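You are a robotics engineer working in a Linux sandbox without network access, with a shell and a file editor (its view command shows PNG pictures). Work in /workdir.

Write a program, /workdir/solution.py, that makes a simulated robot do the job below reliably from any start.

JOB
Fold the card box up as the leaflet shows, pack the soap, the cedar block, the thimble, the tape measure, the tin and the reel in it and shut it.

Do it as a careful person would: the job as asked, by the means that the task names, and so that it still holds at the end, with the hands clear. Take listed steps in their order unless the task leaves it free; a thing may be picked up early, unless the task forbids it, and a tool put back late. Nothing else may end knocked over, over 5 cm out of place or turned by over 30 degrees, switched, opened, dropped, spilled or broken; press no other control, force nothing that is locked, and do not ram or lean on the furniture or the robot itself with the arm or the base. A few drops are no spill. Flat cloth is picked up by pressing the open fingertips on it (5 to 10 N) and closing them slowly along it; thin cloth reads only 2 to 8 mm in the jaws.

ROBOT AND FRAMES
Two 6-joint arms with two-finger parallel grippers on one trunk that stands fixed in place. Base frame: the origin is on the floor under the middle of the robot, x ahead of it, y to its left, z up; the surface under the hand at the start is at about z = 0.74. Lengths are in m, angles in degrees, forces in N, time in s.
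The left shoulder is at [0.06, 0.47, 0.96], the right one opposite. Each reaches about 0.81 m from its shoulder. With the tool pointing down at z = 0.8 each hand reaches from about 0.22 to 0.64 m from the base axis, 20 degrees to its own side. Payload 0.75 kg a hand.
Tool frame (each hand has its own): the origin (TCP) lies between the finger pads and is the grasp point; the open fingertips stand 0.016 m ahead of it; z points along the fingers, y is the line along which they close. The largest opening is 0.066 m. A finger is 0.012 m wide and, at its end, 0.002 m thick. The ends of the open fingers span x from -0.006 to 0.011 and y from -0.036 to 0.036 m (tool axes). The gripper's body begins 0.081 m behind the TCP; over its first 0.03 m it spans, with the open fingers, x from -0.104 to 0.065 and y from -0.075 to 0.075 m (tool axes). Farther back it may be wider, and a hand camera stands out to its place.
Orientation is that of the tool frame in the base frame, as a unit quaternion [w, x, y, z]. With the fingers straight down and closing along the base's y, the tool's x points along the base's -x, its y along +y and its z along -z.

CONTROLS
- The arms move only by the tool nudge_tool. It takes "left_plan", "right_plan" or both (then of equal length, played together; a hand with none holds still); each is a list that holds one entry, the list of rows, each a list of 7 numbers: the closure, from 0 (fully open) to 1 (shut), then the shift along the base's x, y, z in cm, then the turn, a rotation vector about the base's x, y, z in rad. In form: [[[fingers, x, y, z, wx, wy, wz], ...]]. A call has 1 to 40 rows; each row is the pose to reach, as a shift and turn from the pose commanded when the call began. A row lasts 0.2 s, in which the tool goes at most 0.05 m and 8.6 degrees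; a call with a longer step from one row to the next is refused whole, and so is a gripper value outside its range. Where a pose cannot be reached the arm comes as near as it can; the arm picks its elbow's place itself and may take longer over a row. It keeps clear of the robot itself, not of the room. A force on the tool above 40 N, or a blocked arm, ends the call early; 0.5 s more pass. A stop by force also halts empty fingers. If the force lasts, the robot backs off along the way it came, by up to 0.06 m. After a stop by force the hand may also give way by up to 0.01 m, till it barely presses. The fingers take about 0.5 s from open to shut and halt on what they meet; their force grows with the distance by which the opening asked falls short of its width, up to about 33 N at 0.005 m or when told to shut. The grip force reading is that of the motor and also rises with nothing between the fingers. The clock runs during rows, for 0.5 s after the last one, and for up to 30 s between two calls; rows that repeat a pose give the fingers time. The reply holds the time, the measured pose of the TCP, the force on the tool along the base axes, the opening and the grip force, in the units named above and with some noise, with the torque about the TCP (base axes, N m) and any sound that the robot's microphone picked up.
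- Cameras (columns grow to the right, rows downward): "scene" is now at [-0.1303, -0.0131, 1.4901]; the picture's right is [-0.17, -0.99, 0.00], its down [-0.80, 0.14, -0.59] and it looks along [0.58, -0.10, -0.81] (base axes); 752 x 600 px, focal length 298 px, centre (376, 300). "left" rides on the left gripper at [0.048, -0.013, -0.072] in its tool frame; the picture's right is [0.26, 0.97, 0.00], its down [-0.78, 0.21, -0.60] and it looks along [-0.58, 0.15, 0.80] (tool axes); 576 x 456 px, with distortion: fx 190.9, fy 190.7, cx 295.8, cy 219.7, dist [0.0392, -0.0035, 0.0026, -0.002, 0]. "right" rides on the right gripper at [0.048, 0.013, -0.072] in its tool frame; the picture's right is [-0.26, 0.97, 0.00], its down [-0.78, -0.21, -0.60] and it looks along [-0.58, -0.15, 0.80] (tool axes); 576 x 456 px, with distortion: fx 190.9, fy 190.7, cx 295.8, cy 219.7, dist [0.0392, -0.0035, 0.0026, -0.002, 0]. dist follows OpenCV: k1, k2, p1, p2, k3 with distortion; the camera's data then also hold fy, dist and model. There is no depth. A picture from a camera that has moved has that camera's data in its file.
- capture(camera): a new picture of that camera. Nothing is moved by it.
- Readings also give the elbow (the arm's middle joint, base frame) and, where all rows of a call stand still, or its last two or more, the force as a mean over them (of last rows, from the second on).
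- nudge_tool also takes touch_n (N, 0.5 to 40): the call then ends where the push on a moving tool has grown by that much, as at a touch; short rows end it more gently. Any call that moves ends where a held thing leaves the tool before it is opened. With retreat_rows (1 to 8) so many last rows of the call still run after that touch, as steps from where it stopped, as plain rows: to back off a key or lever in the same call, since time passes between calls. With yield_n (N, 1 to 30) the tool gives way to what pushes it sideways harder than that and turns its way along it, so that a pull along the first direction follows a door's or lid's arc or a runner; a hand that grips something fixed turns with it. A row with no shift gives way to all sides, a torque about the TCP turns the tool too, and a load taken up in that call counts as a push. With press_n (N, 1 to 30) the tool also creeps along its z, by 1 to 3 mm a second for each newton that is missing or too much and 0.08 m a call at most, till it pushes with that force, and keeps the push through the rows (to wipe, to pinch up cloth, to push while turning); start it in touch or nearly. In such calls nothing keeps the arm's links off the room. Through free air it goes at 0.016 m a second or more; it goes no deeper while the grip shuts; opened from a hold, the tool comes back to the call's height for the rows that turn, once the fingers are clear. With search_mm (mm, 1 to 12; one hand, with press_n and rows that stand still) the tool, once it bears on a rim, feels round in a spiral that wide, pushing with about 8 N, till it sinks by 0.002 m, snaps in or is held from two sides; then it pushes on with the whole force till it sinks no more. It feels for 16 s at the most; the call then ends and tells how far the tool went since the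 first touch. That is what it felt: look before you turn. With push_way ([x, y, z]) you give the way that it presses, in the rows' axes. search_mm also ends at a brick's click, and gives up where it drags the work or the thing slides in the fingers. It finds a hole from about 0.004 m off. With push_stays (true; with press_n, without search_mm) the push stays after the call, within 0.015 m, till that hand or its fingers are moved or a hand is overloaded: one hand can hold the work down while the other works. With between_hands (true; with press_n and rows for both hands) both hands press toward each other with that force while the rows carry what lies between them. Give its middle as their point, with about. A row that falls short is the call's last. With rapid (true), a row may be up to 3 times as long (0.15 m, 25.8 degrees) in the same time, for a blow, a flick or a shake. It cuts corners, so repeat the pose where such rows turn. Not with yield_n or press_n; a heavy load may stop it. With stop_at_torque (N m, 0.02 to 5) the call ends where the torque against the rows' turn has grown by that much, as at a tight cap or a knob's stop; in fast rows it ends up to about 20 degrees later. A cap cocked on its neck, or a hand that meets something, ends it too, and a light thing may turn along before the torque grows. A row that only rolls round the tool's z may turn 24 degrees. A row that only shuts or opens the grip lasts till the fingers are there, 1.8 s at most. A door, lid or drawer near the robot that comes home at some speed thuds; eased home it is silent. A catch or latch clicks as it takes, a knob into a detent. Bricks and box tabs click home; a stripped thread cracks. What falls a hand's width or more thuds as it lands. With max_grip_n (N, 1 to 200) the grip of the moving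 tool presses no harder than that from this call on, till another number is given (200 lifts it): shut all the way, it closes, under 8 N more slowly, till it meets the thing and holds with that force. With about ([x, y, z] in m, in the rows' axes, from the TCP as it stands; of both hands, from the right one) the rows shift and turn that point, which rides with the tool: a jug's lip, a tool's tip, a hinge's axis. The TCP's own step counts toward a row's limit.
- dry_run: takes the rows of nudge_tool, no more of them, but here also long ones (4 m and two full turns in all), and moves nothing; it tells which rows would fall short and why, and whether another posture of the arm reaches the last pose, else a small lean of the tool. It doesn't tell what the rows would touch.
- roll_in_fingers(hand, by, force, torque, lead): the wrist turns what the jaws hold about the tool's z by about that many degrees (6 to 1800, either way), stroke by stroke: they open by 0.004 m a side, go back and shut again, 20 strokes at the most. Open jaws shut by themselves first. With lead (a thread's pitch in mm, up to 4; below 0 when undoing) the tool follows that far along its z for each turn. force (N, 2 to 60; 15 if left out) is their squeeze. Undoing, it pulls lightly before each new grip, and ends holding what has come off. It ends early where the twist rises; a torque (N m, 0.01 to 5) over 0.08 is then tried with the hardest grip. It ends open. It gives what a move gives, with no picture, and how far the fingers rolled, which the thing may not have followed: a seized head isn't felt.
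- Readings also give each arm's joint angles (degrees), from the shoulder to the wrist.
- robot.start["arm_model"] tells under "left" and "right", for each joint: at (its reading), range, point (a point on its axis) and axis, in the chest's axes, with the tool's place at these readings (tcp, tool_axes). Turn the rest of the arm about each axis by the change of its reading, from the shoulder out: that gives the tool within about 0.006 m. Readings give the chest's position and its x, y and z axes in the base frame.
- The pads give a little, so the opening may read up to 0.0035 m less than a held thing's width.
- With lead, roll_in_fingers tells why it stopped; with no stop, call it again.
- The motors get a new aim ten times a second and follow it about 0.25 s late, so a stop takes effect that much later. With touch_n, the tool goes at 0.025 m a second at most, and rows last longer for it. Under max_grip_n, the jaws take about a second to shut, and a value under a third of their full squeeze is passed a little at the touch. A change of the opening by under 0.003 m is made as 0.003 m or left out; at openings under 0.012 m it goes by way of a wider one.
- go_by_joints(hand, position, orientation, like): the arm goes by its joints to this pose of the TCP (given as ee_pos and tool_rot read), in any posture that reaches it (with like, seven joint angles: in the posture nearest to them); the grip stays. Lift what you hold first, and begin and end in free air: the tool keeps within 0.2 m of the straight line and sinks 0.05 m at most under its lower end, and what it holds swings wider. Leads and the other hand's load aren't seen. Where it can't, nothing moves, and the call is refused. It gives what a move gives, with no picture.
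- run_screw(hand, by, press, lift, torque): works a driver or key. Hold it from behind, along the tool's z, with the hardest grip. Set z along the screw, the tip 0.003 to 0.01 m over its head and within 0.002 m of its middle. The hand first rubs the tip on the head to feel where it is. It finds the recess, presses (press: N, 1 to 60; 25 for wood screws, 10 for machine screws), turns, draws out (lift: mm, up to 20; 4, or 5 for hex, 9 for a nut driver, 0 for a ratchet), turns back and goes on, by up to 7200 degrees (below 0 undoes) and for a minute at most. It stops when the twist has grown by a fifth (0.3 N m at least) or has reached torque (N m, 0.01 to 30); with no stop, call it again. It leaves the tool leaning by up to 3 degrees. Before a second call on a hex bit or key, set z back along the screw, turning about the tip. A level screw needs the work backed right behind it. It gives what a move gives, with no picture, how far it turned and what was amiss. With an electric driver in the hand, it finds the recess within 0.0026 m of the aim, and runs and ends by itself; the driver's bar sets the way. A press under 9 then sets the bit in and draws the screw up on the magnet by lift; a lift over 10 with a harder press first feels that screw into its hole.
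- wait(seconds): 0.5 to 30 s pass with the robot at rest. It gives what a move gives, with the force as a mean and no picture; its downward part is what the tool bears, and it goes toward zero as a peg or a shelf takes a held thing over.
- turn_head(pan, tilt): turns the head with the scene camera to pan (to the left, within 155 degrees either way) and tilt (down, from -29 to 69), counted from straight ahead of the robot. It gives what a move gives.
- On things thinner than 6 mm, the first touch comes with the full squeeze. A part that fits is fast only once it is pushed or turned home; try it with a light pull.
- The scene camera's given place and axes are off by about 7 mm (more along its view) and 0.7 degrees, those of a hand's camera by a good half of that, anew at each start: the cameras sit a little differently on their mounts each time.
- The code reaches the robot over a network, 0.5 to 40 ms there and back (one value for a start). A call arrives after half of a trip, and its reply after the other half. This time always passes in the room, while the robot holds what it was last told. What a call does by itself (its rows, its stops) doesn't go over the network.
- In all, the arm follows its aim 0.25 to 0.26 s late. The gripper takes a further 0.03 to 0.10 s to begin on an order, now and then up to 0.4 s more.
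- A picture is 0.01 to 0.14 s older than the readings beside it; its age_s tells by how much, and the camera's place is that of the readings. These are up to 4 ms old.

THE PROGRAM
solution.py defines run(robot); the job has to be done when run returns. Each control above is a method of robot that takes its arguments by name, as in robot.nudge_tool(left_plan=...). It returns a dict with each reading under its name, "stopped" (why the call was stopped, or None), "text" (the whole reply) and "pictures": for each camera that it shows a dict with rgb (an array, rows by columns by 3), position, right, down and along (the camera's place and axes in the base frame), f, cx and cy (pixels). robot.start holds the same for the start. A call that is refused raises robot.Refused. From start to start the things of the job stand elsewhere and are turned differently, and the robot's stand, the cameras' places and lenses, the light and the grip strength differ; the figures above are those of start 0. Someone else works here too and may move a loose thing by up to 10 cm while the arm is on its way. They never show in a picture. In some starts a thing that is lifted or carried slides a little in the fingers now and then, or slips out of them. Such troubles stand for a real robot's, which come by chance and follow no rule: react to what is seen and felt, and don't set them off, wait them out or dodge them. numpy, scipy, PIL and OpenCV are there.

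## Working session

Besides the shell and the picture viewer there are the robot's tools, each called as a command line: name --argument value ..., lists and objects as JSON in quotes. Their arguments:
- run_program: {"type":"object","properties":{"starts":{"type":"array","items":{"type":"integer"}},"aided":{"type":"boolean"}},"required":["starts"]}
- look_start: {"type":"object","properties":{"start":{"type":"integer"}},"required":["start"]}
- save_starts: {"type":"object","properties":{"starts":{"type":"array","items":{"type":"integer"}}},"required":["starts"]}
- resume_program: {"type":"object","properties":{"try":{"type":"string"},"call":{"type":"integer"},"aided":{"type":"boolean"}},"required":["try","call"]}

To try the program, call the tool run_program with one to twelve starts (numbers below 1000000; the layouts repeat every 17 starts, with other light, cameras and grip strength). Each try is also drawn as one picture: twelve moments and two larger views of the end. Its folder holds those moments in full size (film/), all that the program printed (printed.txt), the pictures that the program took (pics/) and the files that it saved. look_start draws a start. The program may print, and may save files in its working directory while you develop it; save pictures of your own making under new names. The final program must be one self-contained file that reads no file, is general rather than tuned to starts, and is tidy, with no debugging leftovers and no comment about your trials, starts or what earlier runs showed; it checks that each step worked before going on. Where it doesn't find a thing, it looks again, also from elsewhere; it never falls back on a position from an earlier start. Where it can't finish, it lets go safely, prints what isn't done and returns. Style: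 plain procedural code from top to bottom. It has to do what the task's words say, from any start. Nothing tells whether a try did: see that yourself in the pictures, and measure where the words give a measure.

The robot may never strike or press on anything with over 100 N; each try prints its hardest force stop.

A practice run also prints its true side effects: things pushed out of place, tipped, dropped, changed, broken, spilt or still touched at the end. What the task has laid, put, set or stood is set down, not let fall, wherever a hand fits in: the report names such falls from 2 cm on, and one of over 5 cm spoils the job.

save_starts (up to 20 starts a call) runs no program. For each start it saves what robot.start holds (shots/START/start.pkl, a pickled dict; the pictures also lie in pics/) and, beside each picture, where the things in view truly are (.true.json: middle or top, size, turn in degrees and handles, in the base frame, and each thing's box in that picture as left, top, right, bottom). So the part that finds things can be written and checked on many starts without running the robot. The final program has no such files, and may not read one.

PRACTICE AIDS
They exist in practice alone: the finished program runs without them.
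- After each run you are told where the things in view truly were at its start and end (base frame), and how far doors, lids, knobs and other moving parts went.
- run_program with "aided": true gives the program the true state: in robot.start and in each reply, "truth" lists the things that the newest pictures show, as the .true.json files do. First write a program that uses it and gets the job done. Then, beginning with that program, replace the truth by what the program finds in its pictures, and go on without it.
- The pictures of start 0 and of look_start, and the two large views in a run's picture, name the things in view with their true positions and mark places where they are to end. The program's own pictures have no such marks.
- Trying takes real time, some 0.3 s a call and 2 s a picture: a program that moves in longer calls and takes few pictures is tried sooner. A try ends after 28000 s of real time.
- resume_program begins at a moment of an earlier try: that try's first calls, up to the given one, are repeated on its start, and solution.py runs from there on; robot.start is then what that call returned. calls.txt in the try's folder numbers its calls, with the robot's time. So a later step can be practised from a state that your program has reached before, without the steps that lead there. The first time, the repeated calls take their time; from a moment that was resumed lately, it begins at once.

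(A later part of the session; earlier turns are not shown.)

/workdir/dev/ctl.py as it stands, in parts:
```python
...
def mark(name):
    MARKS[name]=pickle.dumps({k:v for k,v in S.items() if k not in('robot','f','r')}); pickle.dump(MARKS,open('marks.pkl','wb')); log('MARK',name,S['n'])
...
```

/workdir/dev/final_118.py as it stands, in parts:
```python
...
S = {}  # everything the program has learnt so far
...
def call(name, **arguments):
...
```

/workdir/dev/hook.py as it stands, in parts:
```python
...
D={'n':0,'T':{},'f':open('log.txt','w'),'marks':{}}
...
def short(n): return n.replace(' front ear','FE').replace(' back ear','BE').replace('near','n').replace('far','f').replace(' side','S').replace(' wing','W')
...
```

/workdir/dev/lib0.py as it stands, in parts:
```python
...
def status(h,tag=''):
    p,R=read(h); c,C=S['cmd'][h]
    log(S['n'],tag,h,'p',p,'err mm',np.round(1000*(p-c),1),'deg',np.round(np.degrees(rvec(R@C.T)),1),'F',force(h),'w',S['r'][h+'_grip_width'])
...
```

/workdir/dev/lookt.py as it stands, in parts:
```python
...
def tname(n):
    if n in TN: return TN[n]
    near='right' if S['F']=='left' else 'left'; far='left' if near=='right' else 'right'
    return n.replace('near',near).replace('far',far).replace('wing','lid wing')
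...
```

View /workdir/dev/v.png

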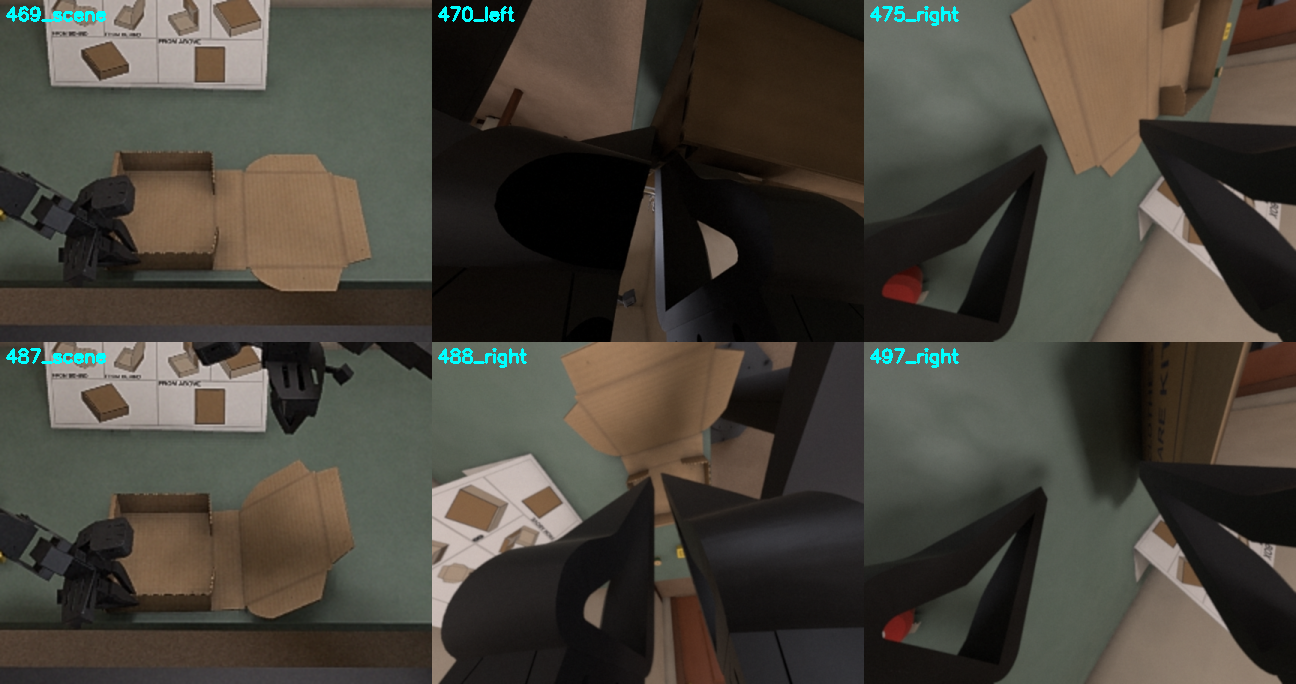

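```bash
cd /workdir
python3 - <<'E'
import cv2,numpy as np
d='runs/120_start263/pics/'
a=cv2.resize(cv2.imread(d+'469_scene.png')[280:380,290:400],(440,400),interpolation=cv2.INTER_CUBIC)
b=cv2.resize(cv2.imread(d+'475_right.png')[0:160,350:526],(440,400),interpolation=cv2.INTER_CUBIC)
c=cv2.resize(cv2.imread(d+'488_right.png')[90:230,240:394],(440,400),interpolation=cv2.INTER_CUBIC)
cv2.imwrite('dev/v.png',np.clip(np.hstack([a,b,c])*1.6,0,255).astype('uint8'))
E
sed -n 1120,1137p solution.py; sed -n 1215,1292p solution.py; sed -n 1344,1413p solution.py; sed -n 1541,1641p solution.py; sed -n 1697,1738p solution.py
```

```text
            'back': ('lid', .17, 0), 'wing': ('lid', .17, 0), 'flap': ('front', .05, 1.1), 'lid': ('front', -.14, 1.3)}


def grip(point, fingers, across, opening, side, push=NONE, finger=1):
    """A pose from box-frame terms: a fingertip at point (or with finger 0 the middle between both),
    the other one further along across, the camera toward side."""
    fingers = unit(fingers)
    jaws = unit(across - fingers * (across @ fingers))
    x = np.cross(jaws, fingers)
    tool = frame(toward(fingers), toward(x * np.sign(x @ side)))
    return at(*(point + finger * jaws * opening / 2)), tool, closure(opening), toward(push)


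def inward(hand):
    """The way from a hand's side to the middle of the box."""
    return Y if hand == S['front'] else -Y


def wall_pose(angle, push=NONE, lift=0, opening=0):
    """The pose of the hand that clamps the near wall; lift tips the card up at the other hand's end."""
    hand, tilt = S['clamp']
    way = inward(hand)
    y, reach = (-.03, -.18) if hand == S['front'] else (.015, .3)
    axes, origin = panel('near side', {'near side': angle})
    pivot = np.array([.0965, reach, 0])
    tipped = rot(np.cross(way, UP) * 2 * lift) @ rot(3 * lift * Y)
    point = tipped @ (axes @ [.118, y, CARD / 2] + origin - pivot) + pivot
    fingers = way * cs(tilt)[1] - axes[:, 0] * cs(tilt)[0]
    return grip(point, tipped @ fingers, tipped @ axes[:, 2], opening, -way, push, 0)


def clamp(hand):
    """Takes hold of the near wall."""
    def poses(tilt):
        S['clamp'] = hand, tilt
        return [wall_pose(max(78, S['state']['near side']), opening=.036), wall_pose(76, lift=.028), wall_pose(92)]

    if not S['clamp'] or S['clamp'][0] != hand:
        for either in SIDE:
            let_go(either)
        stand_back(OTHER[hand])
        approach(hand, (35, 30, 40, 25, 45, 20), poses, 0, .07)
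        go(hand, grip=1., hold=4, max_grip_n=25)
        if not .001 < width(hand) < .006:
            raise RuntimeError('the near wall is not in the fingers')
        S['state']['near side'] = max(78, S['state']['near side'])


def press_wall(angle, press):
    S['press'], S['state']['near side'] = press, angle
    move({S['clamp'][0]: [wall_pose(angle, -press * UP)]}, step=.004, turn=3)


def tow(x, y, turn):
    """Takes the box by its near wall to this pose, or as near as the table's edge lets it, and presses it down."""
    hand, goal = S['front'], np.array([max(x, S['edge'] + .11), y, turn])
    clamp(hand)
    for _ in range(3):
        start, path = S['state']['pose'], []
        for t in np.linspace(0, 1, 7):
            S['state']['pose'] = start + t * (goal - start)
            path.append(wall_pose(90, .5 * UP))
        S['state']['pose'] = start
        move({hand: path}, step=.012)
        settle(hand)
        S['state']['pose'] = goal
        look([hand])
        if is_at(goal):
            break
    press_wall(90, 12)


def present(options, poses, straight):
    """Tows the box to where the lid hand can follow a path, and takes that hand to the path's start."""
    def workable(pose):
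        actual, S['state']['pose'] = S['state']['pose'], pose
        able = (posture(S['front'], [wall_pose(90)], S['q'][S['front']][3:4]) is not None
                and any(reachable(S['lid'], options, poses, straight)))
        S['state']['pose'] = actual
        return able

    clamp(S['front'])
    goals = (np.array([max(x, S['edge'] + .11), y, turn]) for x in (.42, .39, .45) for y in (.015, -.03, .06, -.07)
             for turn in (-20, -26, -13, -6, 2, -32, 9, -39))
    goals = (goal for goal in goals if workable(goal + [.003, 0, 1.5]) and workable(goal - [.003, 0, 1.5]))
    while not workable(S['state']['pose']):
        goal = next(goals, None)
        if goal is None:
            raise RuntimeError('the lid is out of reach wherever the box stands')
        tow(*goal)
    press_wall(90, 12)
    return approach(S['lid'], options, poses, 0, straight)


# ---------------------------------------------------------------- folding: sides, ears and front

def sweep(end):
    """Gets a fingertip under a side and folds it well past upright."""
    hand, out, name, peak = S['front'], ENDS[end] * X, end + ' side', 134
    start = max(0, S['state'][name] - 18)

    def under(tilt, angle, radius, push):
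        (c, s), (upright, lean) = cs(np.interp(angle, [40, 90], [-18, 0])), cs(tilt)
        point = out * (.0965 + radius * cs(angle)[0]) - .04 * Y + UP * (radius * cs(angle)[1] + .005 * lean + .0005)
        return grip(point, (out * s - UP * c) * upright + Y * lean, -out * c - UP * s, .03, -Y, push)

    def pushing(tilt, angle):
        (c, s), shove = cs(angle), np.interp(angle, [0, 25, 60], [4, 4, 0])
        push = np.interp(angle, [0, 15, 45], [.8, 2.5, 4.1]) * (UP * c - out * s) - shove * out
        return under(tilt, angle, np.interp(angle, [15, 50], [.0445, .0415]), push)

    def poses(tilt):
        return [under(tilt, start, .0545, NONE)] + [pushing(tilt, angle) for angle in np.linspace(start, peak, 30)]

    tilt = choose(hand, range(0, 50, 5), poses)[0]
    path = approach(hand, [tilt], poses, .006)
    braced(hand, path[:2], step=.003)
    braced(hand, path[2:])
    S['state'][name] = peak - 8
    look(SIDE)
    tip, tool, opening, push = pushing(tilt, peak)
    braced(hand, [(tip, tool, opening, push)])
    finger = here(hand)[0] - at(*(.0815 * out))
    lag = peak - np.degrees(np.arctan2(finger[2] - .005 * cs(tilt)[1], finger @ toward(out)))
    braced(hand, [(tip, tool, opening, push * np.clip(1 + lag / 16, 1, 2))])
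    call('wait', seconds=14)
    braced(hand, [under(tilt, peak - 20, .0415, -out), under(tilt, peak / 2, .0445, NONE)])
    S['state'][name] = 78


def fold_side(end):
    name = end + ' side'
    slide([max(.452, S['edge'] + .16) if end == 'near' else max(.352, S['edge'] + .04), .035, 0])
    if S['state'][name] < 9:
        crack(end)
    if S['state'][name] >= 9:
        hold_floor(S['lid'], .01 * ENDS[end])
        sweep(end)
        watch(name)


def fold_ear(name):
    """Pushes an ear round, low on its face, while the other hand holds the floor."""
    side, (x, y), (_, v) = CREASES[name]
    hand, s, peak = S['front' if v < 0 else 'lid'], np.sign(x), 140

    def poses(tilt):
        def pose(angle, push):
            axes, origin = panel(name, {name: angle, side: np.interp(angle, [70, peak], [S['state'][side], 92])})
            fingers = -Y * v * cs(tilt)[1] - UP * cs(tilt)[0] - .14 * s * X
            return grip(axes @ [s * .113, y + v * .04, -.002] + origin, fingers, -s * X, .04, Y * v, axes[:, 2] * push)

        start = S['state'][name]
        return ([pose(start - 25, 0)] + [pose(a, 1.5) for a in np.linspace(start, peak, 20)]
                + [pose(a, 0) for a in np.linspace(peak - 15, peak - 70, 4)])

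    slide([.413, .02, 0])
    hold_floor(OTHER[hand])
    path = approach(hand, (30, 35, 40, 25, 45, 50, 55, 20, 15), poses, .006, .06)
    move({hand: path[:-4]})
    call('wait', seconds=12)
    move({hand: path[-4:]})
    S['state'][name] = 86
    watch(name, side)


def bend_wing(name):
    """Takes a wing by its faces and turns it in."""
    hand, s, start, peak = S['lid'], np.sign(CREASES[name][1][0]), S['state'][name], 150

    def poses(option):
        lean, more = option

        def pose(angle, opening=0, back_off=0, more=more):
            axes, origin = panel(name, {name: angle, 'back': S['state']['back'] + more * min(1, (angle - start) / 40)})
            c, t = cs(np.interp(angle, [0, 110], [lean, 32]))
            fingers = -axes[:, 1] * c - s * axes[:, 0] * t
            point = axes @ [s * .1207, .248, CARD / 2] + origin - back_off * fingers
            return grip(point, fingers, axes[:, 2], opening, -s * axes[:, 0], NONE, 0)

        return ([pose(start, .04, .05), pose(start, .04), pose(start)] + [pose(a) for a in np.linspace(start, peak, 21)]
                + [pose(a) for a in np.linspace(peak, .62 * peak, 6)] + [pose(.62 * peak, .04, d, 0) for d in (0, .06)])

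    path = present([(lean, more) for more in (15, 5) for lean in (10, 20, 0)], poses, .03)
    take_panel(path[1], path[2])
    move({hand: path[3:24]})
    call('wait', seconds=12)
    move({hand: path[24:30]})
    move({hand: path[30:31]}, hold=2)
    move({hand: path[31:]})
    S['state'][name] = 86
    watch(name, 'back', 'lid', 'flap')


def take_panel(around, shut):
    hand = S['lid']
    move({hand: [around]})
    settle(hand)
    move({hand: [shut]}, hold=3, max_grip_n=200)
    if not .0008 < width(hand) < .006:
        raise RuntimeError('the panel is not in the fingers')


def squeeze_wing(name):
    """Squeezes a bent wing flat on the lid, so that it stays leaning inward."""
    hand, s, start, peak = S['lid'], np.sign(CREASES[name][1][0]), S['state'][name], 172

    def poses(lean):
        axes, origin = panel('lid', {})

        def pose(angle, gap=0, back_off=0):
            c, t = cs((180 - angle) / 2)
            middle = -s * X * c + axes[:, 2] * t
            fingers = -axes[:, 1] * cs(lean)[0] + middle * cs(lean)[1]
            point = axes @ [s * .0917, .24, CARD / 2] + origin + .022 * c * middle - back_off * fingers
            return grip(point, fingers, s * X * t + axes[:, 2] * c, .054 * t + .003 * c + gap, -middle, 2.5 * middle * (gap == 0), 0)

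        return ([pose(start, .024, .07), pose(start, .024), pose(start)] + [pose(a) for a in np.linspace(start, peak, 15)]
                + [pose(a) for a in np.linspace(peak, 100, 5)] + [pose(100, .028), pose(100, .028, .07)])

    path = present((28, 25, 31, 35, 22), poses, .03)
    move({hand: path[1:2]})
    settle(hand)
    move({hand: path[2:18]}, max_grip_n=200)
    call('wait', seconds=12)
    move({hand: path[18:]})
    S['state'][name] = 97
    watch(name, 'back', 'lid')


def bend_flap():
    """Takes the flap by its faces and turns it in."""
    hand, peak = S['lid'], 108
    back, lid, start = (S['state'][name] for name in ('back', 'lid', 'flap'))

    def poses(option):
        lean, low = option

        def pose(angle, opening=0, back_off=0, less=max(0, back + lid - low)):
            lowered = less * np.clip((angle - start - 20) / 80, 0, 1)
            axes, origin = panel('flap', {'flap': angle, 'back': back - .6 * lowered, 'lid': lid - .4 * lowered})
            c, s = cs(lean)
            fingers = -axes[:, 1] * c - X * s
            point = axes @ [.02, .2968, CARD / 2] + origin - back_off * fingers
            return grip(point, fingers, axes[:, 2], opening, X * c - axes[:, 1] * s, NONE, 0)

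        return ([pose(start, .04, .04), pose(start, .04), pose(start)] + [pose(a) for a in np.linspace(start, peak, 15)]
                + [pose(a) for a in np.linspace(peak, .6 * peak, 6)] + [pose(.6 * peak, .05, d, 0) for d in (0, .05)])

    path = present([(lean, low) for low in (20, 10) for lean in (10, 20, 30, 0)], poses, .03)
    take_panel(path[1], path[2])
    move({hand: path[3:18]})
    call('wait', seconds=12)
    move({hand: path[18:24]})
    move({hand: path[24:25]}, hold=2)
    move({hand: path[25:]})
    S['state'].update(flap=60, back=min(back, 26))
    watch_lid()


# ---------------------------------------------------------------- packing and shutting

# each thing's place along the box's x, and the side of the robot on which its row lies
SLOTS = {'soap': (-.051, 'left'), 'reel': (.009, 'left'), 'tin': (.059, 'left'),
         'cedar block': (-.051, 'right'), 'tape measure': (.013, 'right'), 'thimble': (.065, 'right')}


def lower_lid():
    """The lid hand brings the lid over, while the front hand braces the box on its front wall.
    It ends astride the lid's crease: one finger holds the lid down, the other backs the box."""
    hand, helper = S['lid'], S['front']
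    watch_lid()
    back, lid = S['state']['back'], max(S['state']['lid'], 8 - S['state']['back'])

    def braces(slope):
        return [slanted(y, z, slope, .01, -press * UP)
                for y, z, press in ((-.095, .05, 0), (-.083, .05, 0), (-.083, .0425, 0), (-.083, .0425, 16))]

    def poses(option):
        low, side = option

        def on_lid(back, lid, push, gap=0, back_off=0):
            (axes, origin), turn = panel('lid', {'back': back, 'lid': lid}), back + lid
            c, s = cs(np.interp(turn, [37, 100, 130, 156], [low, 38, 55, 57]))
            point = axes @ [0, .1297 + np.interp(turn, [95, 138], [.135, .055]), -.001 - gap] + origin + back_off * Y
            opening = np.interp(turn, [15, 30, 60, 100], [.002, .03, .03, OPEN])
            return grip(point, -Y * c - UP * s, Y * s - UP * c, opening, side * X, push * axes[:, 2])

        def on_wall(back, push, slope=low + 10, opening=.03, back_off=0):
            (axes, origin), (c, s) = panel('back', {'back': back}), cs(slope)
            return grip(axes @ [0, .1235, 0] + origin + back_off * Y, -Y * c - UP * s, UP * c - Y * s, opening, side * X, -push * Y)

        if lid > 32 and back > 38:  # the wings of a lid so bent catch on the back ears unless the wall comes up first
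            return ([on_wall(back, 0, back_off=.045)] + [on_wall(*terms) for terms in np.linspace((back, 0), (90, 11), 8)]
                    + [on_wall(90, 10, 40, .06), on_wall(90, 8, 52, OPEN), on_wall(90, 5, 58, OPEN), on_lid(88, 68, 2)])
        return ([on_lid(back, lid, 0, .015, .08), on_lid(back, lid, 0, .015)] + [on_lid(a, lid + 8, 1) for a in np.linspace(back, 86, 7)]
                + [on_lid(a, b, 2) for a, b in np.linspace((86, lid + 10), (88, 68), 16)])

    move({helper: approach(helper, (45, 52, 38), braces, .006, .07)[1:]}, step=.004)
    path = approach(hand, [(low, side) for side in (1, -1) for low in (20, 28, 14, 35, 40)], poses, 0, .1)
    S['state'].update(back=54, lid=50)
    move({hand: path[:9]}, step=.015)
    move({hand: path[9:]}, step=.008)
    S['state'].update(back=89, lid=64)
    go(helper, push=NONE)
    move({helper: [slanted(-.097, .05, 45, .01), slanted(-.14, .07, 48, .01)]}, step=.008)
    confirm(SIDE, ['lid', 'flap'])
```

View /workdir/dev/v.png

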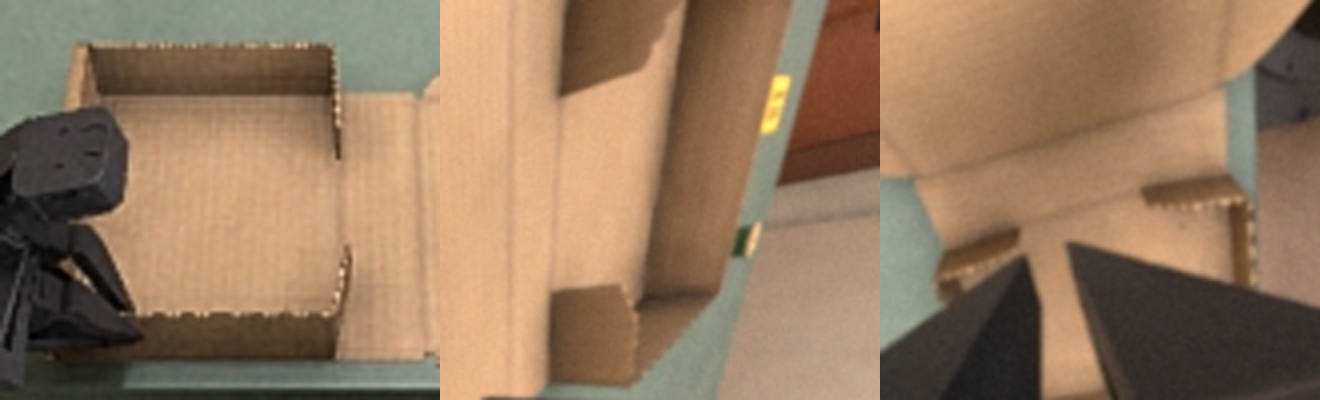

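```bash
cd /workdir && cat dev/off.py; echo ------; cat dev/m_all.py; echo ------; sed -n 176,252p solution.py; sed -n 771,910p solution.py; ls -t dev | head -20
```

```text
# offline helpers: load the sources, feed logged pictures
import sys,glob,pickle,time,json,numpy as np
np.set_printoptions(precision=3,suppress=True,linewidth=200)
for f in sorted(glob.glob('/workdir/src/[1-9]_*.py')): exec(compile(open(f).read(),f,'exec'))
class Feed:
    class Refused(Exception): pass
    def capture(s,camera): return dict(text='',pictures={camera:s.pic})
FEED=Feed()
def fresh():
    S.clear(); S.update(robot=FEED,clicks=0,tint={},mounts={},spots={},front='left',edge=.24,leaflet=.68,state={**{n:0. for n in CREASES},**{k:np.zeros(6) for k in('left','right','left mount','right mount','scene mount')},'pose':np.array([.4,0,0.])})
def feed(e):
    FEED.pic=e['pic']; S['reply']=e['r']; return take(e['cam'])
TN={'front':'front wall','top':'wall top','inner':'inner wall','back':'back wall','lid':'lid','flap':'lid flap'}
def tname(n):
    if n in TN: return 'card box '+TN[n]
    near='right' if S['front']=='left' else 'left'
    return 'card box '+n.replace('near',near).replace('far',OTHER[near]).replace('wing','lid wing')
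def truestate(T,st):
    st=dict(st); b=T['card box']; m=SIDE[S['front']]
    st['pose']=np.array([b['centre'][0],m*b['centre'][1],m*((b['yaw']+(0 if m>0 else 180))%360-180)])
    for n in CREASES:
        if tname(n) in T: st[n]=T[tname(n)]['now']
    return st
def draw(view,pic,state,scale=1):
    im=(255*(pic['rgb']/255.)**.75).astype(np.uint8); im=cv2.resize(im,None,fx=scale,fy=scale,interpolation=cv2.INTER_CUBIC); e=visible_edges(view,state)
    for p,f in zip(e['pixel'],e['free']): cv2.circle(im,tuple(((p+.5)*scale-.5).round().astype(int).tolist()),1,(255,0,0) if f else (0,80,255),-1)
    return im
def sheet(ims,cols,size=(576,456)):
    ims=[cv2.resize(i,size,interpolation=cv2.INTER_AREA) for i in ims]; ims+=[0*ims[0]]*(-len(ims)%cols)
    cv2.imwrite('/workdir/dev/v.png',np.vstack([np.hstack(ims[k:k+cols]) for k in range(0,len(ims),cols)])[...,::-1])
def load(run): return pickle.load(open(glob.glob(f'/workdir/runs/{run}*/log.pkl')[0],'rb'))
def dv(run): return [pickle.load(open(f,'rb')) for f in sorted(glob.glob(f'/workdir/runs/{run}*/dv/*.pkl'))]
def dv1(run,n):
    f=min(glob.glob(f'/workdir/runs/{run}*/dv/*.pkl'),key=lambda f:abs(int(f[-8:-4])-n)); return pickle.load(open(f,'rb'))
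def adopt(e): S.update(e['S']); S['state']=dict(S['state']); S['robot']=FEED
def dv(run): return [pickle.load(open(f,'rb')) for f in sorted(glob.glob(f'/workdir/runs/{run}/dv/*.pkl'))]
def dv1(run,n):
    f=min(glob.glob(f'/workdir/runs/{run}/dv/*.pkl'),key=lambda f:abs(int(f[-8:-4])-n)); return pickle.load(open(f,'rb'))
------
exec(open('/workdir/dev/sim.py').read())
import collections,traceback
rng=np.random.default_rng(int(sys.argv[1])); C=collections.Counter(); _choose=choose; picks=collections.defaultdict(collections.Counter)
def choose(h,o,p,*a):
    r=_choose(h,o,p,*a)
    if len(o)>1: picks[p.__qualname__.split('.')[0]+' '+cur][r[0]]+=1
    return r
def look(c,e=()):
    if 'shut_lid' in [f.name for f in traceback.extract_stack()]: return
    S['state'].update({k:{'back':44 if S['state']['flap']<40 else 26,'lid':14}.get(k,S['state'][k])+rng.normal()*4 for k in e})
    if traceback.extract_stack()[-2].name in('slide','tow'): S['state']['pose']=S['state']['pose']+rng.uniform(-1,1,3)*[.0069,.012,2.9]
_w=width
def width(h):
    N=[f.name for f in traceback.extract_stack()]
    return .064 if 'crack' in N else .009 if N[-2]=='roll_wall' else sys._getframe(1).f_locals.get('span',THINGS[NAME][1]) if N[-2] in('pick','put') else _w(h)
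def spot_things(v): pass
def seat_tabs(): return True
_lf=lower_fingertip
def lower_fingertip(h): return np.array([0,.0825,.04]) if h==S['lid'] else _lf(h)
def locate(name,view,near=None): return near
_pick=pick
def pick(name,*a):
    global NAME; NAME=name; return _pick(name,*a)
_tow=tow
def tow(*g): picks['tow '+cur][tuple(np.round(g,2).tolist())]+=1; _tow(*g)
LAY=pickle.load(open('/workdir/dev/lay.pkl','rb'))
for st,(pose,front,edge,leaf) in LAY.items():
    setup(pose,front,edge,leaf); t0=time.time()
    T=json.load(open(glob.glob(f'/workdir/shots/{st}/pics/*scene.true.json')[0])); T=T if isinstance(T,list) else T.get('things',T)
    S['spots']={t['name']:np.array([*t['centre'][:2],t['yaw']]) for t in T if t['name'] in THINGS}; S['ends']=(-.58,.52)
    for k in SIDE: S['state'][k]=rng.normal(size=6)*np.radians([.6,.3,.3,2.5,2,3])
    for h in SIDE: resume(h)
    try:
        cur='clear'; n=0
        for name,(x,y,_) in list(S['spots'].items()):
            if abs(y)<.365 and x<max(.67,edge+.38): set_aside(name); n+=1
        for e in ENDS: cur=e; fold_side(e)
        for k in('near back ear','far back ear','near front ear','far front ear'): cur=k; fold_ear(k)
        cur='front'; fold_front(); cur='roll'; roll_wall(); cur='lid'; raise_lid()
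        for e in ENDS: cur=e; bend_wing(e+' wing'); squeeze_wing(e+' wing')
        cur='flap'; bend_flap(); cur='tow'; tow(.40,0,0); let_go(S['front']); overview(); m=0
        cur='uncover'; tow(.40,.18,0); let_go(S['front']); overview(); keep=S['spots']['thimble']; S['spots']['thimble']=at(rng.uniform(-.1,.1),rng.uniform(.38,.46),0); set_aside('thimble'); S['spots']['thimble']=keep; tow(.4,0,0); let_go(S['front']); overview()
        for k in SLOTS:
            cur=k
            for i in range(6):
                if pack(k): break
                m+=1
            else: raise RuntimeError('not packed')
        cur='shut'; shut_lid(); cur='shut2'; S['state'].update(back=54+rng.normal()*4,lid=50+rng.normal()*4,flap=66); S['state']['pose']=S['state']['pose']+rng.uniform(-1,1,3)*[.01,.02,5]; shut_lid(); cur='shut3'; S['state']['lid']=85; shut_lid()
        print(st,'ok %.0f s %d calls'%(S['robot'].t,S['robot'].calls),n,m,'cpu %.0f'%(time.time()-t0))
    except RuntimeError as e: print(st,cur,e,[f.name for f in traceback.extract_tb(e.__traceback__)[1:]],S['state']['pose'],edge,leaf)
for k,v in picks.items(): print(k,dict(v))
------
def play(rows, loaded=False, **options):
    """Plays rows of (joint command, closure); with loaded, losing the held thing is an error."""
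    done = 0
    while done < len(next(iter(rows.values()))):
        plans = {}
        for hand in rows:
            tcp, tool = chain(hand, S['sent'][hand])[:2]
            plan = []
            for aim, grip in rows[hand][done:done + 40]:
                place, axes = chain(hand, aim)[:2]
                plan.append([float(grip), *(100 * (place - tcp)).tolist(), *rotvec(axes @ tool.T).tolist()])
            plans[hand + '_plan'], S['sent'][hand] = [plan], aim
        reply = call('nudge_tool', **plans, **options)
        stop = reply['stopped'] or ''
        if 'left the tool' in stop and not loaded:
            done += int(re.search(r'row (\d+)', stop).group(1))
            for hand in rows:
                drive(hand, rows[hand][done - 1][0])
        elif stop or 'out of reach' in reply['text']:
            for hand in rows:
                resume(hand)
            raise RuntimeError(stop or 'a hand fell short of its way')
        else:
            done += 40


def move(paths, step=.02, turn=6, hold=0, **options):
    """Moves one or both hands through their lists of poses, by step and turn a row at most."""
    rows = {hand: [] for hand in paths}
    aims, q = dict(S['aim']), dict(S['q'])
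    for i in range(max(map(len, paths.values()))):
        goals, count = {}, 1
        for hand, path in paths.items():
            pose = (*path[min(i, len(path) - 1)], None, None, None, None)
            old = aims[hand]
            new = goals[hand] = tuple(a if b is None else b for a, b in zip(old, pose))
            count = max(count, np.linalg.norm(new[0] - old[0]) / step, np.linalg.norm(new[3] - old[3]) / 4,
                        np.degrees(np.linalg.norm(rotvec(new[1] @ old[1].T))) / turn)
        for hand, new in goals.items():
            old = aims[hand]
            twist = rotvec(new[1] @ old[1].T)
            for t in np.linspace(0, 1, int(count - 1e-6) + 2)[1:]:
                tip, grip, push = (old[k] + t * (new[k] - old[k]) for k in (0, 2, 3))
                last, q[hand] = q[hand], solve(hand, tip, rot(t * twist) @ old[1], q[hand])
                S['way'][hand] = np.clip(S['way'][hand] + (q[hand] - last) / .002, -1, 1)
                rows[hand].append((command(hand, q[hand], push), grip))
            aims[hand] = new
    S['aim'], S['q'] = aims, q
    play({hand: path + path[-1:] * hold for hand, path in rows.items()}, **options)


def go(hand, tip=None, tool=None, grip=None, push=None, **options):
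    move({hand: [(tip, tool, grip, push)]}, **options)


def bear_down(hand, press):
    """Presses on something that does not give way, against the whole friction of the joints."""
    tcp, _, places, axes = chain(hand, S['q'][hand])
    S['way'][hand] = np.clip(np.cross(axes, tcp - places) @ (-press * UP) / (FRICTION * STIFFNESS), -1, 1)
    go(hand, push=-press * UP)


def settle(hand, within=.0015):
    """Works off what the joints' friction has left between the hand and its aim."""
    for _ in range(4):
        if np.linalg.norm(here(hand)[0] - S['aim'][hand][0]) < within:
            break
        error = S['q'][hand] - joints(hand)
        off = np.abs(error) > np.radians([.08, .08, .1, .3, .25, .6])
        back = off & (error * S['way'][hand] < np.abs(error) / 2)
        S['way'][hand] = np.where(back, np.sign(error), S['way'][hand])
        S['trim'][hand] = np.clip(S['trim'][hand] + error * (off & ~back), -FRICTION, FRICTION)
        play({hand: [(command(hand, S['q'][hand], S['aim'][hand][3]), S['aim'][hand][2])]})
    S['trim'][hand] = S['trim'][hand] / 2


# ---------------------------------------------------------------- the box's shape
def clear_height():
    """How high over the table the fingertips travel, given how tall the box is."""
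    if 'pose' not in S['state']:
        return .17
    return max(.13, rim()[:, 2].max() - TABLE + .035)


def way_up(hand, pose, straight):
    """Two poses over this one: straight up, and at travelling height drawn toward the shoulder."""
    tip, tool = pose[:2]
    more = max(0, TABLE + clear_height() - tip[2] - straight)
    inward = unit([.06 - tip[0], .47 * SIDE[hand] - tip[1], 0])
    return [(tip + straight * UP, tool), (tip + (straight + more) * UP + .3 * more * inward, tool)]


def posture(hand, poses, twists=(0, np.pi), spare=.035):
    """Joint angles from which the arm can go through these poses clear of the furniture, or None.
    The shoulder stays spare radians off its end."""
    margin = np.array([.07, spare, .07, .07, .07, .07])
    for twist in twists:
        path = [np.array([0, 0, 0, twist, 0, 0])]
        for tip, tool, *_ in poses:
            q = inverse(hand, tip, tool, path[-1])
            if q is None:
                break
            q, (x, y, z) = q - S['state'][hand], (tip + BODY @ tool.T).T
            if (np.any(q < LIMITS[:, 0] + margin) or np.any(q > LIMITS[:, 1] - margin) or abs(q[4]) < .22
                    or (len(path) > 1 and (np.abs(q - path[-1]).max() > 2 or q[4] * path[-1][4] < 0))
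                    or q[2] < .38 or z.min() < TABLE + .004 or np.any((x < .195) & (z < .85))
                    or outside_of(S['leaflet outline'], np.column_stack([x - .2 * (z - TABLE), y])).min() < .005):
                break
            path.append(q)
        else:
            return path[1]
    return None


def leave(hand, straight=.04):
    """Lets go of any push and lifts the hand to travelling height."""
    tip = S['aim'][hand][0]
    if tip[2] < TABLE + clear_height() - .005:
        straight = min(straight, TABLE + clear_height() - tip[2])
        if inverse(hand, tip + straight * UP, S['aim'][hand][1], S['q'][hand]) is None:
            straight = 0
        low, high = way_up(hand, S['aim'][hand], straight)
        path = [(tip + .005 * UP, None, None, NONE), low, high]
        move({hand: path if posture(hand, [high], S['q'][hand][3:4]) is not None else path[:2]}, step=.03)


def arrive(hand, pose, near, straight):
    """Comes to a halt this far straight over the pose."""
    low, high = way_up(hand, pose, straight)
    leave(hand)
    jump(hand, *high, near)
    move({hand: [(*high, pose[2]), low]}, step=.03)


def reachable(hand, options, poses, straight):
    """The options whose poses the arm can reach from above and leave again, each with the posture for it."""
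    for option in options:
        path = poses(option)
        near = posture(hand, way_up(hand, path[0], straight)[::-1] + path + way_up(hand, path[-1], .04)[:1])
        if near is not None:
            yield option, near


def choose(hand, options, poses, straight=.05):
    for choice in reachable(hand, options, poses, straight):
        return choice
    raise RuntimeError(f'the {hand} hand finds no way to reach its work')


def confirm(hands, creases=()):
    """Looks at a box that should be about where it was."""
    before = S['state']['pose']
    look(hands, creases)
    if np.linalg.norm((S['state']['pose'] - before)[:2]) > .015:
        raise RuntimeError('the box has moved')


def approach(hand, options, poses, gap=0, straight=.05):
    """Takes the hand to gap over the start of a path, which a look from nearby corrects; returns that path."""
    option, near = choose(hand, options, poses, straight)
    arrive(hand, poses(option)[0], near, straight)
    confirm([hand])
    path = poses(option)
    go(hand, path[0][0] + gap * UP, path[0][1])
    settle(hand)
    return path


def stand_back(hand):
    """Takes the hand out of the scene camera's view of the table."""
    tip = here(hand)[0]
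    if tip[2] < 1.03 or abs(tip[1]) < .45:
        leave(hand)
        jump(hand, np.array([.33, .5 * SIDE[hand], 1.06]), frame(-UP, -X))


def overview():
    for hand in SIDE:
        stand_back(hand)
    return take('scene')


def unfitted():
    """The state before any picture: all creases flat, no errors in the joint readings or the cameras' mounts."""
    return {**dict.fromkeys(CREASES, 0.), **{key: np.zeros(6) for key in (*SIDE, 'left mount', 'right mount', 'scene mount')}}


def calibrate():
    """Finds the blank, and from views of it how the cameras and the joint readings are off."""
    S['state'] = unfitted()
    for hand in SIDE:
        resume(hand)
    for pan, tilt in ((0, 50), (8, 56), (-8, 44)):
        call('turn_head', pan=pan, tilt=tilt)
        views = [overview()]
        if find_blank(views[0]):
            break
    else:
        raise RuntimeError('the blank was not found')
    for hand, s in SIDE.items():
        for tip, fingers, side in (((.36, .16, .90), (.2, -.5, -1), (-1, 0, 0)), ((.40, .07, .87), (0, -.5, -1), (0, 1, 0)),
                                   ((.42, .10, .88), (0, -.8, -1), (1, 1.2, 0)), ((.40, .14, .85), (0, -1.2, -1), (0, 1, 0)),
                                   ((.33, .02, .88), (.6, -.4, -1), (-1, 0, 0))):
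            jump(hand, np.multiply(tip, [1, s, 1]), frame(np.multiply(fingers, [1, s, 1]), np.multiply(side, [1, s, 1])))
            views.append(take(hand))
        S['state'][hand + ' mount'] = finger_mount(views[-5:])
        stand_back(hand)
    arm = np.radians([1, .5, .5, 3, 3, 3])
    for reaches in ((35, 25, 15, 10, 6, 4, 3), (50, 35, 20, 12, 6, 4, 3)):
        refine(views, {'pose': [.02, .02, 3], 'left': arm, 'right': arm, 'scene mount': SCENE_SLACK}, reaches)
        if min(matched([view]) for view in views) > .5:
            survey(views[0])
            return True
    raise RuntimeError('the cameras do not agree on the blank')


# ---------------------------------------------------------------- moving the things
v.png
v2.png
v1.png
ends2.py
src_113
src_118
src_115
src_108
src_109
src_104
src_101
final_118.py
ends.py
final_115.py
m_far3.py
bias.pkl
bias.py
final_109.py
m_dist.py
m_far2.py
```

```bash
cd /workdir; for f in mk.sh e.py rs.py; do echo "--- $f"; cat dev/$f; done; ls dev/*.py | xargs -n1 basename | tr '\n' ' ' | cut -c1-1500; echo; sed -n 90,175p solution.py
```

```text
--- mk.sh
#!/bin/bash
# mk.sh [st.py] [more dev files] : (state) + sources + hook + given dev files -> solution.py
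cd /workdir/dev; pre=; if [ "$1" = st.py ]; then pre=st.py; shift; fi; cat ../src/[1-9]_*.py $pre hook.py "$@" > ../solution.py; python3 -m py_compile ../solution.py
--- e.py
_status=status
def status(h,tag=''):
    if D['T'] and tag in('raised back','lowered','near','steered','entered','held','down','lifted'):
        n=D['n']; call('capture',camera='scene'); call('capture',camera=S['front']); tag+=' '+' '.join('%s %.1f'%(short(k),D['T'][tname(k)]['now']) for k in('top','back','lid','flap','near wing','far wing') if D['T'].get(tname(k),{'n':0})['n']>n)+' box %.4f %.4f'%tuple(D['T']['card box']['centre'][:2])
    if D['T'] and tag in('raised','pinched'):
        n=D['n']; call('capture',camera='scene'); call('capture',camera=S['front']); tag+=' '+' '.join('%s %.1f'%(short(k),D['T'][tname(k)]['now']) for k in('near side','far side') if D['T'].get(tname(k),{'n':0})['n']>n)
    _status(h,tag)
_status2=status
def status(h,tag=''):
    if D['T'] and tag[:4] in('roll','tilt') and globals().get('SEAT'):
        n=D['n']; call('capture',camera='scene'); call('capture',camera=S['front']); tag+=' '+' '.join('%s %.0f'%(short(k),D['T'][tname(k)]['now']) for k in('front','top','inner','near front ear','far front ear') if D['T'].get(tname(k),{'n':0})['n']>n)
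    _status2(h,tag)
--- rs.py
import sys,glob,pickle,base64
run=glob.glob(f'/workdir/runs/{sys.argv[1]}*')[0]; M=pickle.load(open(run+'/marks.pkl','rb')); b=M[sys.argv[2]]
open('/workdir/dev/st.py','w').write('STATE=%r\n'%base64.b64encode(b)); print(run.split('/')[-1],pickle.loads(b)[1],list(M))
8_lid_old.py bias.py cal1.py cal2.py ctl.py drop.py droplid.py droptest.py dvv.py e.py e1.py e2.py e3.py e4.py e5.py e6.py e7.py e8.py e9.py ed.py ends.py ends2.py final_104.py final_108.py final_109.py final_115.py final_118.py fing.py fing2.py flat.py fold.py hook.py jobs.py kin.py kinlib.py lib0.py lid.py loc.py loc2.py loc3.py lookt.py m1.py m2.py m3.py m4.py m5.py m6.py m7.py m8.py m_all.py m_dbg.py m_dist.py m_far.py m_far2.py m_far3.py m_side.py mock.py model.py off.py pn.py pp.py probe.py pv.py pw.py raw.py rect.py region.py rs.py sag.py seat.py sheet.py shots.py sim.py snap.py st.py st_wings.py stop.py sum.py t.py top.py tv.py x.py 

# A pose is (fingertip, tool axes, closure, push); None keeps a value.  The soft joints
# are commanded beyond the pose by their sag, their friction and the wanted push.

def call(name, **arguments):
    try:
        reply = getattr(S['robot'], name)(**arguments)
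    except S['robot'].Refused as refusal:
        raise RuntimeError(f'{name} refused: {refusal}')
    if 'left_ee_pos' in reply:
        S['reply'] = reply
    S['clicks'] += sum(line.count('click') for line in reply['text'].split('\n') if line.startswith('heard'))
    return reply


def reading(hand):
    w, x, y, z = S['reply'][hand + '_tool_rot']
    return np.array(S['reply'][hand + '_ee_pos']), Rotation.from_quat([x, y, z, w]).as_matrix()


def joints(hand):
    coarse = np.radians(np.delete(S['reply'][hand + '_joint angles'], 2))
    tcp, tool = reading(hand)
    fine = inverse(hand, tcp + tool @ TIP, tool, coarse)
    return coarse if fine is None or np.abs(fine - coarse).max() > .01 else fine


def here(hand):
    tcp, tool = chain(hand, joints(hand) + S['state'][hand])[:2]
    return tcp + tool @ TIP, tool


def width(hand):
    return S['reply'][hand + '_grip_width']


def closure(opening):
    return float(np.clip(1 - opening / OPEN, 0, 1))


def solve(hand, tip, tool, near):
    q = inverse(hand, tip, tool, near)
    if q is None:
        raise RuntimeError(f'the {hand} hand cannot reach {np.round(tip, 3)}')
    return q - S['state'][hand]


def command(hand, q, push):
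    tcp, tool, places, axes = chain(hand, q)
    wrist_load = axes @ np.cross(UP, tool[:, 2])
    upper, fore = np.sin(q[1] + .196), np.sin(q[1] + q[2])
    sag = np.radians([0, .88 * upper + .62 * fore, .6 * fore, 0, 0, 0] + wrist_load * [0, .17, .1, .48, .28, 0])
    load = np.cross(axes, tcp + tool @ TIP - places) @ push / STIFFNESS
    aim = q - sag + load + FRICTION * S['way'][hand] + S['trim'][hand]
    if np.any(aim < LIMITS[:, 0] + .02) or np.any(aim > LIMITS[:, 1] - .02):
        raise RuntimeError(f'a joint of the {hand} arm is at its end')
    return aim


def drive(hand, aim):
    tcp, tool = chain(hand, aim)[:2]
    x, y, z, w = Rotation.from_matrix(tool).as_quat().tolist()
    reply = call('go_by_joints', hand=hand, position=tcp.tolist(), orientation=[w, x, y, z],
                 like=np.degrees(np.insert(aim, 2, 0)).tolist())
    S['sent'][hand] = aim
    return reply


def jump(hand, tip, tool, near=np.zeros(6)):
    """Goes through free air by the joints."""
    q = solve(hand, tip, tool, near)
    S['way'][hand], S['trim'][hand] = np.zeros(6), np.zeros(6)
    reply = drive(hand, command(hand, q, NONE))
    if reply['stopped']:
        resume(hand)
        raise RuntimeError(reply['stopped'])
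    S['q'][hand], S['aim'][hand] = q, (tip, tool, S['aim'][hand][2], NONE)


def resume(hand):
    """Takes the place where the hand has come to rest as its aim."""
    S['q'][hand], S['way'][hand], S['trim'][hand] = joints(hand), np.zeros(6), np.zeros(6)
    S['aim'][hand] = *here(hand), S['aim'][hand][2], NONE
    S['sent'][hand] = joints(hand)
    drive(hand, command(hand, S['q'][hand], NONE))
```

```bash
cd /workdir && cat dev/hook.py; echo ----; cat dev/stop.py; echo ----; cat dev/sim.py; echo ----; grep -n -A28 "^def raise_lid" src/8_lid.py | grep status
```

```text
# ================= DEV HOOK (not part of the final program)
import pickle, os, time, traceback, base64
D={'n':0,'T':{},'f':open('log.txt','w'),'marks':{}}
os.makedirs('dv',exist_ok=True); np.set_printoptions(precision=3,suppress=True,linewidth=200)
def log(*a): D['f'].write('%d %.0fs '%(D['n'],S['reply'].get('clock',0))+' '.join(str(x) for x in a)+'\n'); D['f'].flush()
_call=call
def call(name,**k):
    try: r=_call(name,**k)
    except RuntimeError as e: D['n']+=1; log('REFUSED',str(e)[:200]); raise
    D['n']+=1
    for t in r.get('truth') or []: D['T'][t['name']]=dict(t,n=D['n'])
    for l in r['text'].split('\n'):
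        if l.split(':')[0].split('_')[0] not in('clock','left','right','chest position','chest axes','head pan, tilt','taken','truth','stops so far','stops') and 'allow a turn' not in l and 'stops so far' not in l: log('   !',l[:420 if 'reach' in l else 130])
    if name=='capture':
        pickle.dump(dict(cam=k['camera'],n=D['n'],pic=r['pictures'][k['camera']],r={a:b for a,b in S['reply'].items() if a not in('pictures','text','truth')},truth=r.get('truth'),
          S={a:b for a,b in S.items() if a not in('robot','reply')}),open('dv/%04d.pkl'%D['n'],'wb'))
    return r
TN={'front':'front wall','top':'wall top','inner':'inner wall','back':'back wall','lid':'lid','flap':'lid flap'}
def tname(n):
    if n in TN: return 'card box '+TN[n]
    near='right' if S['front']=='left' else 'left'
    return 'card box '+n.replace('near',near).replace('far',OTHER[near]).replace('wing','lid wing')
def short(n): return n.replace(' front ear','FE').replace(' back ear','BE').replace('near','n').replace('far','f').replace(' side','S').replace(' wing','W')
def report(tag,since,names=None):
    st=S['state']; o=[]; b=D['T'].get('card box')
    for n in CREASES:
        t=D['T'].get(tname(n)); t=t['now'] if t and t['n']>since else None
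        if names is not None and n in names or (t is not None and abs(t-st[n])>5) or (names is None and st[n]): o.append('%s %.0f'%(short(n),st[n])+('?' if t is None else '(%.0f)'%t))
    e=''
    if b and b['n']>since:
        m=SIDE[S['front']]; tr=np.array([b['centre'][0],m*b['centre'][1],m*((b['yaw']+(0 if m>0 else 180))%360-180)]); e='err %.0f %.0f %.1f'%tuple((st['pose']-tr)*[1000,1000,1])+(' tilt %d'%b['tilt'] if b['tilt'] else '')
    log(tag,'%.3f %.3f %.1f'%tuple(st['pose']),e,'|',' '.join(o))
if 'look' in globals():
    _look=look
    def look(*a,**k):
        n=D['n']; r=-1
        try: r=_look(*a,**k); return r
        finally: report('look %s %.2f'%(''.join(c[0] for c in a[0]),r),n,list(a[1]) if len(a)>1 else [])
_locate=locate
def locate(name,view,near=None,**k):
    r=_locate(name,view,near,**k); t=D['T'].get(name)
    if r is None or view['name']!='scene' or (t and np.linalg.norm(r[:2]-t['centre'][:2])>.007):
        log('locate',name,view['name'],r,'' if r is None or not t else 'err %s %s'%(np.round(1000*(r[:2]-t['centre'][:2]),1),'' if THINGS[name][3] else round((r[2]-t['yaw']+90)%180-90)),'' if not t else t['centre'] if r is None else '', 'TILT' if t and t['tilt']>5 else '')
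    return r
_choose=choose
def choose(hand,options,poses,*a,**k):
    r=_choose(hand,options,poses,*a,**k); log('   chose',poses.__qualname__.split('.')[0],r[0]); return r
def status(h,tag=''):
    B=box_frame(S['state']['pose'])[:3,:3]; p=here(h)[0]
    log('  ',tag,h[0],'tip',np.round(1000*B.T@(p-at(0,0,0)),1),'err',np.round(1000*B.T@(p-S['aim'][h][0]),1),'F',np.round(B.T@S['reply'][h+'_force']),'w',width(h),'f',S['reply'][h+'_finger_force'])
def mark(name):
    D['marks'][name]=pickle.dumps(({k:v for k,v in S.items() if k not in('robot','reply')},D['n'])); pickle.dump(D['marks'],open('marks.pkl','wb')); log('MARK',name)
def restore(robot):
    s,D['n']=pickle.loads(base64.b64decode(STATE)); S.update(s); S.update(robot=robot,reply=robot.start)
    S['holding']=S['holding'] or {}
    if isinstance(S['packed'],list): S['packed']={k:(SLOTS[k][0],-.023 if SLOTS[k][1]==S['front'] else .034,CARD) for k in S['packed']}
def print(*a): log('PRINT',*a)
_achieve=achieve
def achieve(step,*a,**k):
    D['i']=D.get('i',0)+1
    if D['i']<=S.get('i',0): return
    try: _achieve(step,*a,**k)
    except Exception: log(traceback.format_exc()[-300:]); raise
    S['i']=D['i']; mark(' '.join([step.__name__,*a]))
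    if ' '.join([step.__name__,*a])==globals().get('STOP'): raise RuntimeError('STOP')
if 'STATE' in globals():
    _begin=begin
    def begin(robot): _begin(robot); restore(robot)
----
STOP='roll_wall'; SEAT=1
_roll=roll_wall
def roll_wall():
    D['k']=D.get('k',0)+1
    if D['k']>2: raise SystemExit
    return _roll()
----
# a robot without physics that moves as told: for reach checks and syntax
exec(open('/workdir/dev/off.py').read())
class Mock:
    class Refused(Exception): pass
    def __init__(s):
        s.q={h:np.radians([45,8,85,0,88,45.]) for h in SIDE}; s.g={h:0. for h in SIDE}; s.t=0; s.calls=0; s.w=.002; s.start=s.reply()
    def reply(s):
        r=dict(clock=s.t,text='',stopped=None); s.calls+=1
        for h in SIDE:
            p,R=chain(h,s.q[h])[:2]; x,y,z,w=Rotation.from_matrix(R).as_quat()
            r.update({h+'_ee_pos':p,h+'_tool_rot':[w,x,y,z],h+'_joint angles':np.degrees(np.insert(s.q[h],2,0)),h+'_force':[0,0,0],h+'_grip_width':max(s.w or 0,.066*(1-s.g[h]))})
        return r
    def go_by_joints(s,hand,position,orientation,like): s.q[hand]=np.radians(np.delete(like,2)); s.t+=2.5; return s.reply()
    def nudge_tool(s,**k):
        for h in SIDE:
            if h+'_plan' in k:
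                p,R=chain(h,s.q[h])[:2]; last=np.zeros(7); n=len(k[h+'_plan'][0])
                for w in np.array(k[h+'_plan'][0]):
                    if np.linalg.norm(w[1:4]-last[1:4])>5 or np.linalg.norm(rotvec(rot(w[4:])@rot(last[4:]).T))>.15: raise s.Refused('row too long %s'%(w-last))
                    last=w; Q=rot(w[4:])@R; s.q[h]=inverse(h,p+w[1:4]/100+Q@TIP,Q,s.q[h]); s.g[h]=w[0]
                    if s.q[h] is None: raise s.Refused('beyond reach')
        s.t+=.5+.2*n; return s.reply()
    def wait(s,seconds): s.t+=seconds; return s.reply()
def settle(*a,**k): pass
def take(c): return None
def look(c,e=()): return 1
def status(*a): pass
def log(*a): pass
def mark(*a): pass
def setup(pose,fh='left',edge=.25,leaflet=.68,**A):
    begin(Mock()); S.update(front=fh,lid=OTHER[fh],edge=edge,leaflet=leaflet,ends=(-.6,.5)); S['state'].update({k.replace('_',' '):v for k,v in A.items()},pose=np.array(pose,float))
    o=pickle.load(open('/workdir/dev/leaf.pkl','rb'))[globals().get('st',0)]; S['leaflet outline']=o+[leaflet-o[:,0].min(),0]
    for h in SIDE: resume(h); stand_back(h)
def here(h): return S['aim'][h][:2] if S['aim'][h][0] is not None else (lambda p,R:(p+R@TIP,R))(*chain(h,joints(h))[:2])
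----
```

```bash
cd /workdir && cat > dev/diag_lid.py <<'E'
STOP='raise_lid'
def truths(tag):
    n=D['n']; call('capture',camera='scene')
    status(S['lid'],tag+' '+' '.join('%s %.0f'%(short(k),D['T'][tname(k)]['now']) for k in('back','lid','flap','near back ear','far back ear','near side','far side') if D['T'].get(tname(k),{'n':0})['n']>n)+' tilt %s'%D['T']['card box']['tilt'])
_move=move
def move(paths,*a,**k):
    h=next(iter(paths)); p=paths[h]
    if traceback.extract_stack()[-2].name=='raise_lid' and len(p)>20:
        truths('start')
        for i in range(0,len(p),3): _move({h:p[i:i+3]},*a,**k); truths('pose %d'%(i+3))
    else: _move(paths,*a,**k)
_raise=raise_lid
def raise_lid():
    D['k']=D.get('k',0)+1
    if D['k']>1: mark('lid failed'); raise SystemExit
    return _raise()
E
dev/mk.sh diag_lid.py
```

```text
(no output)
```

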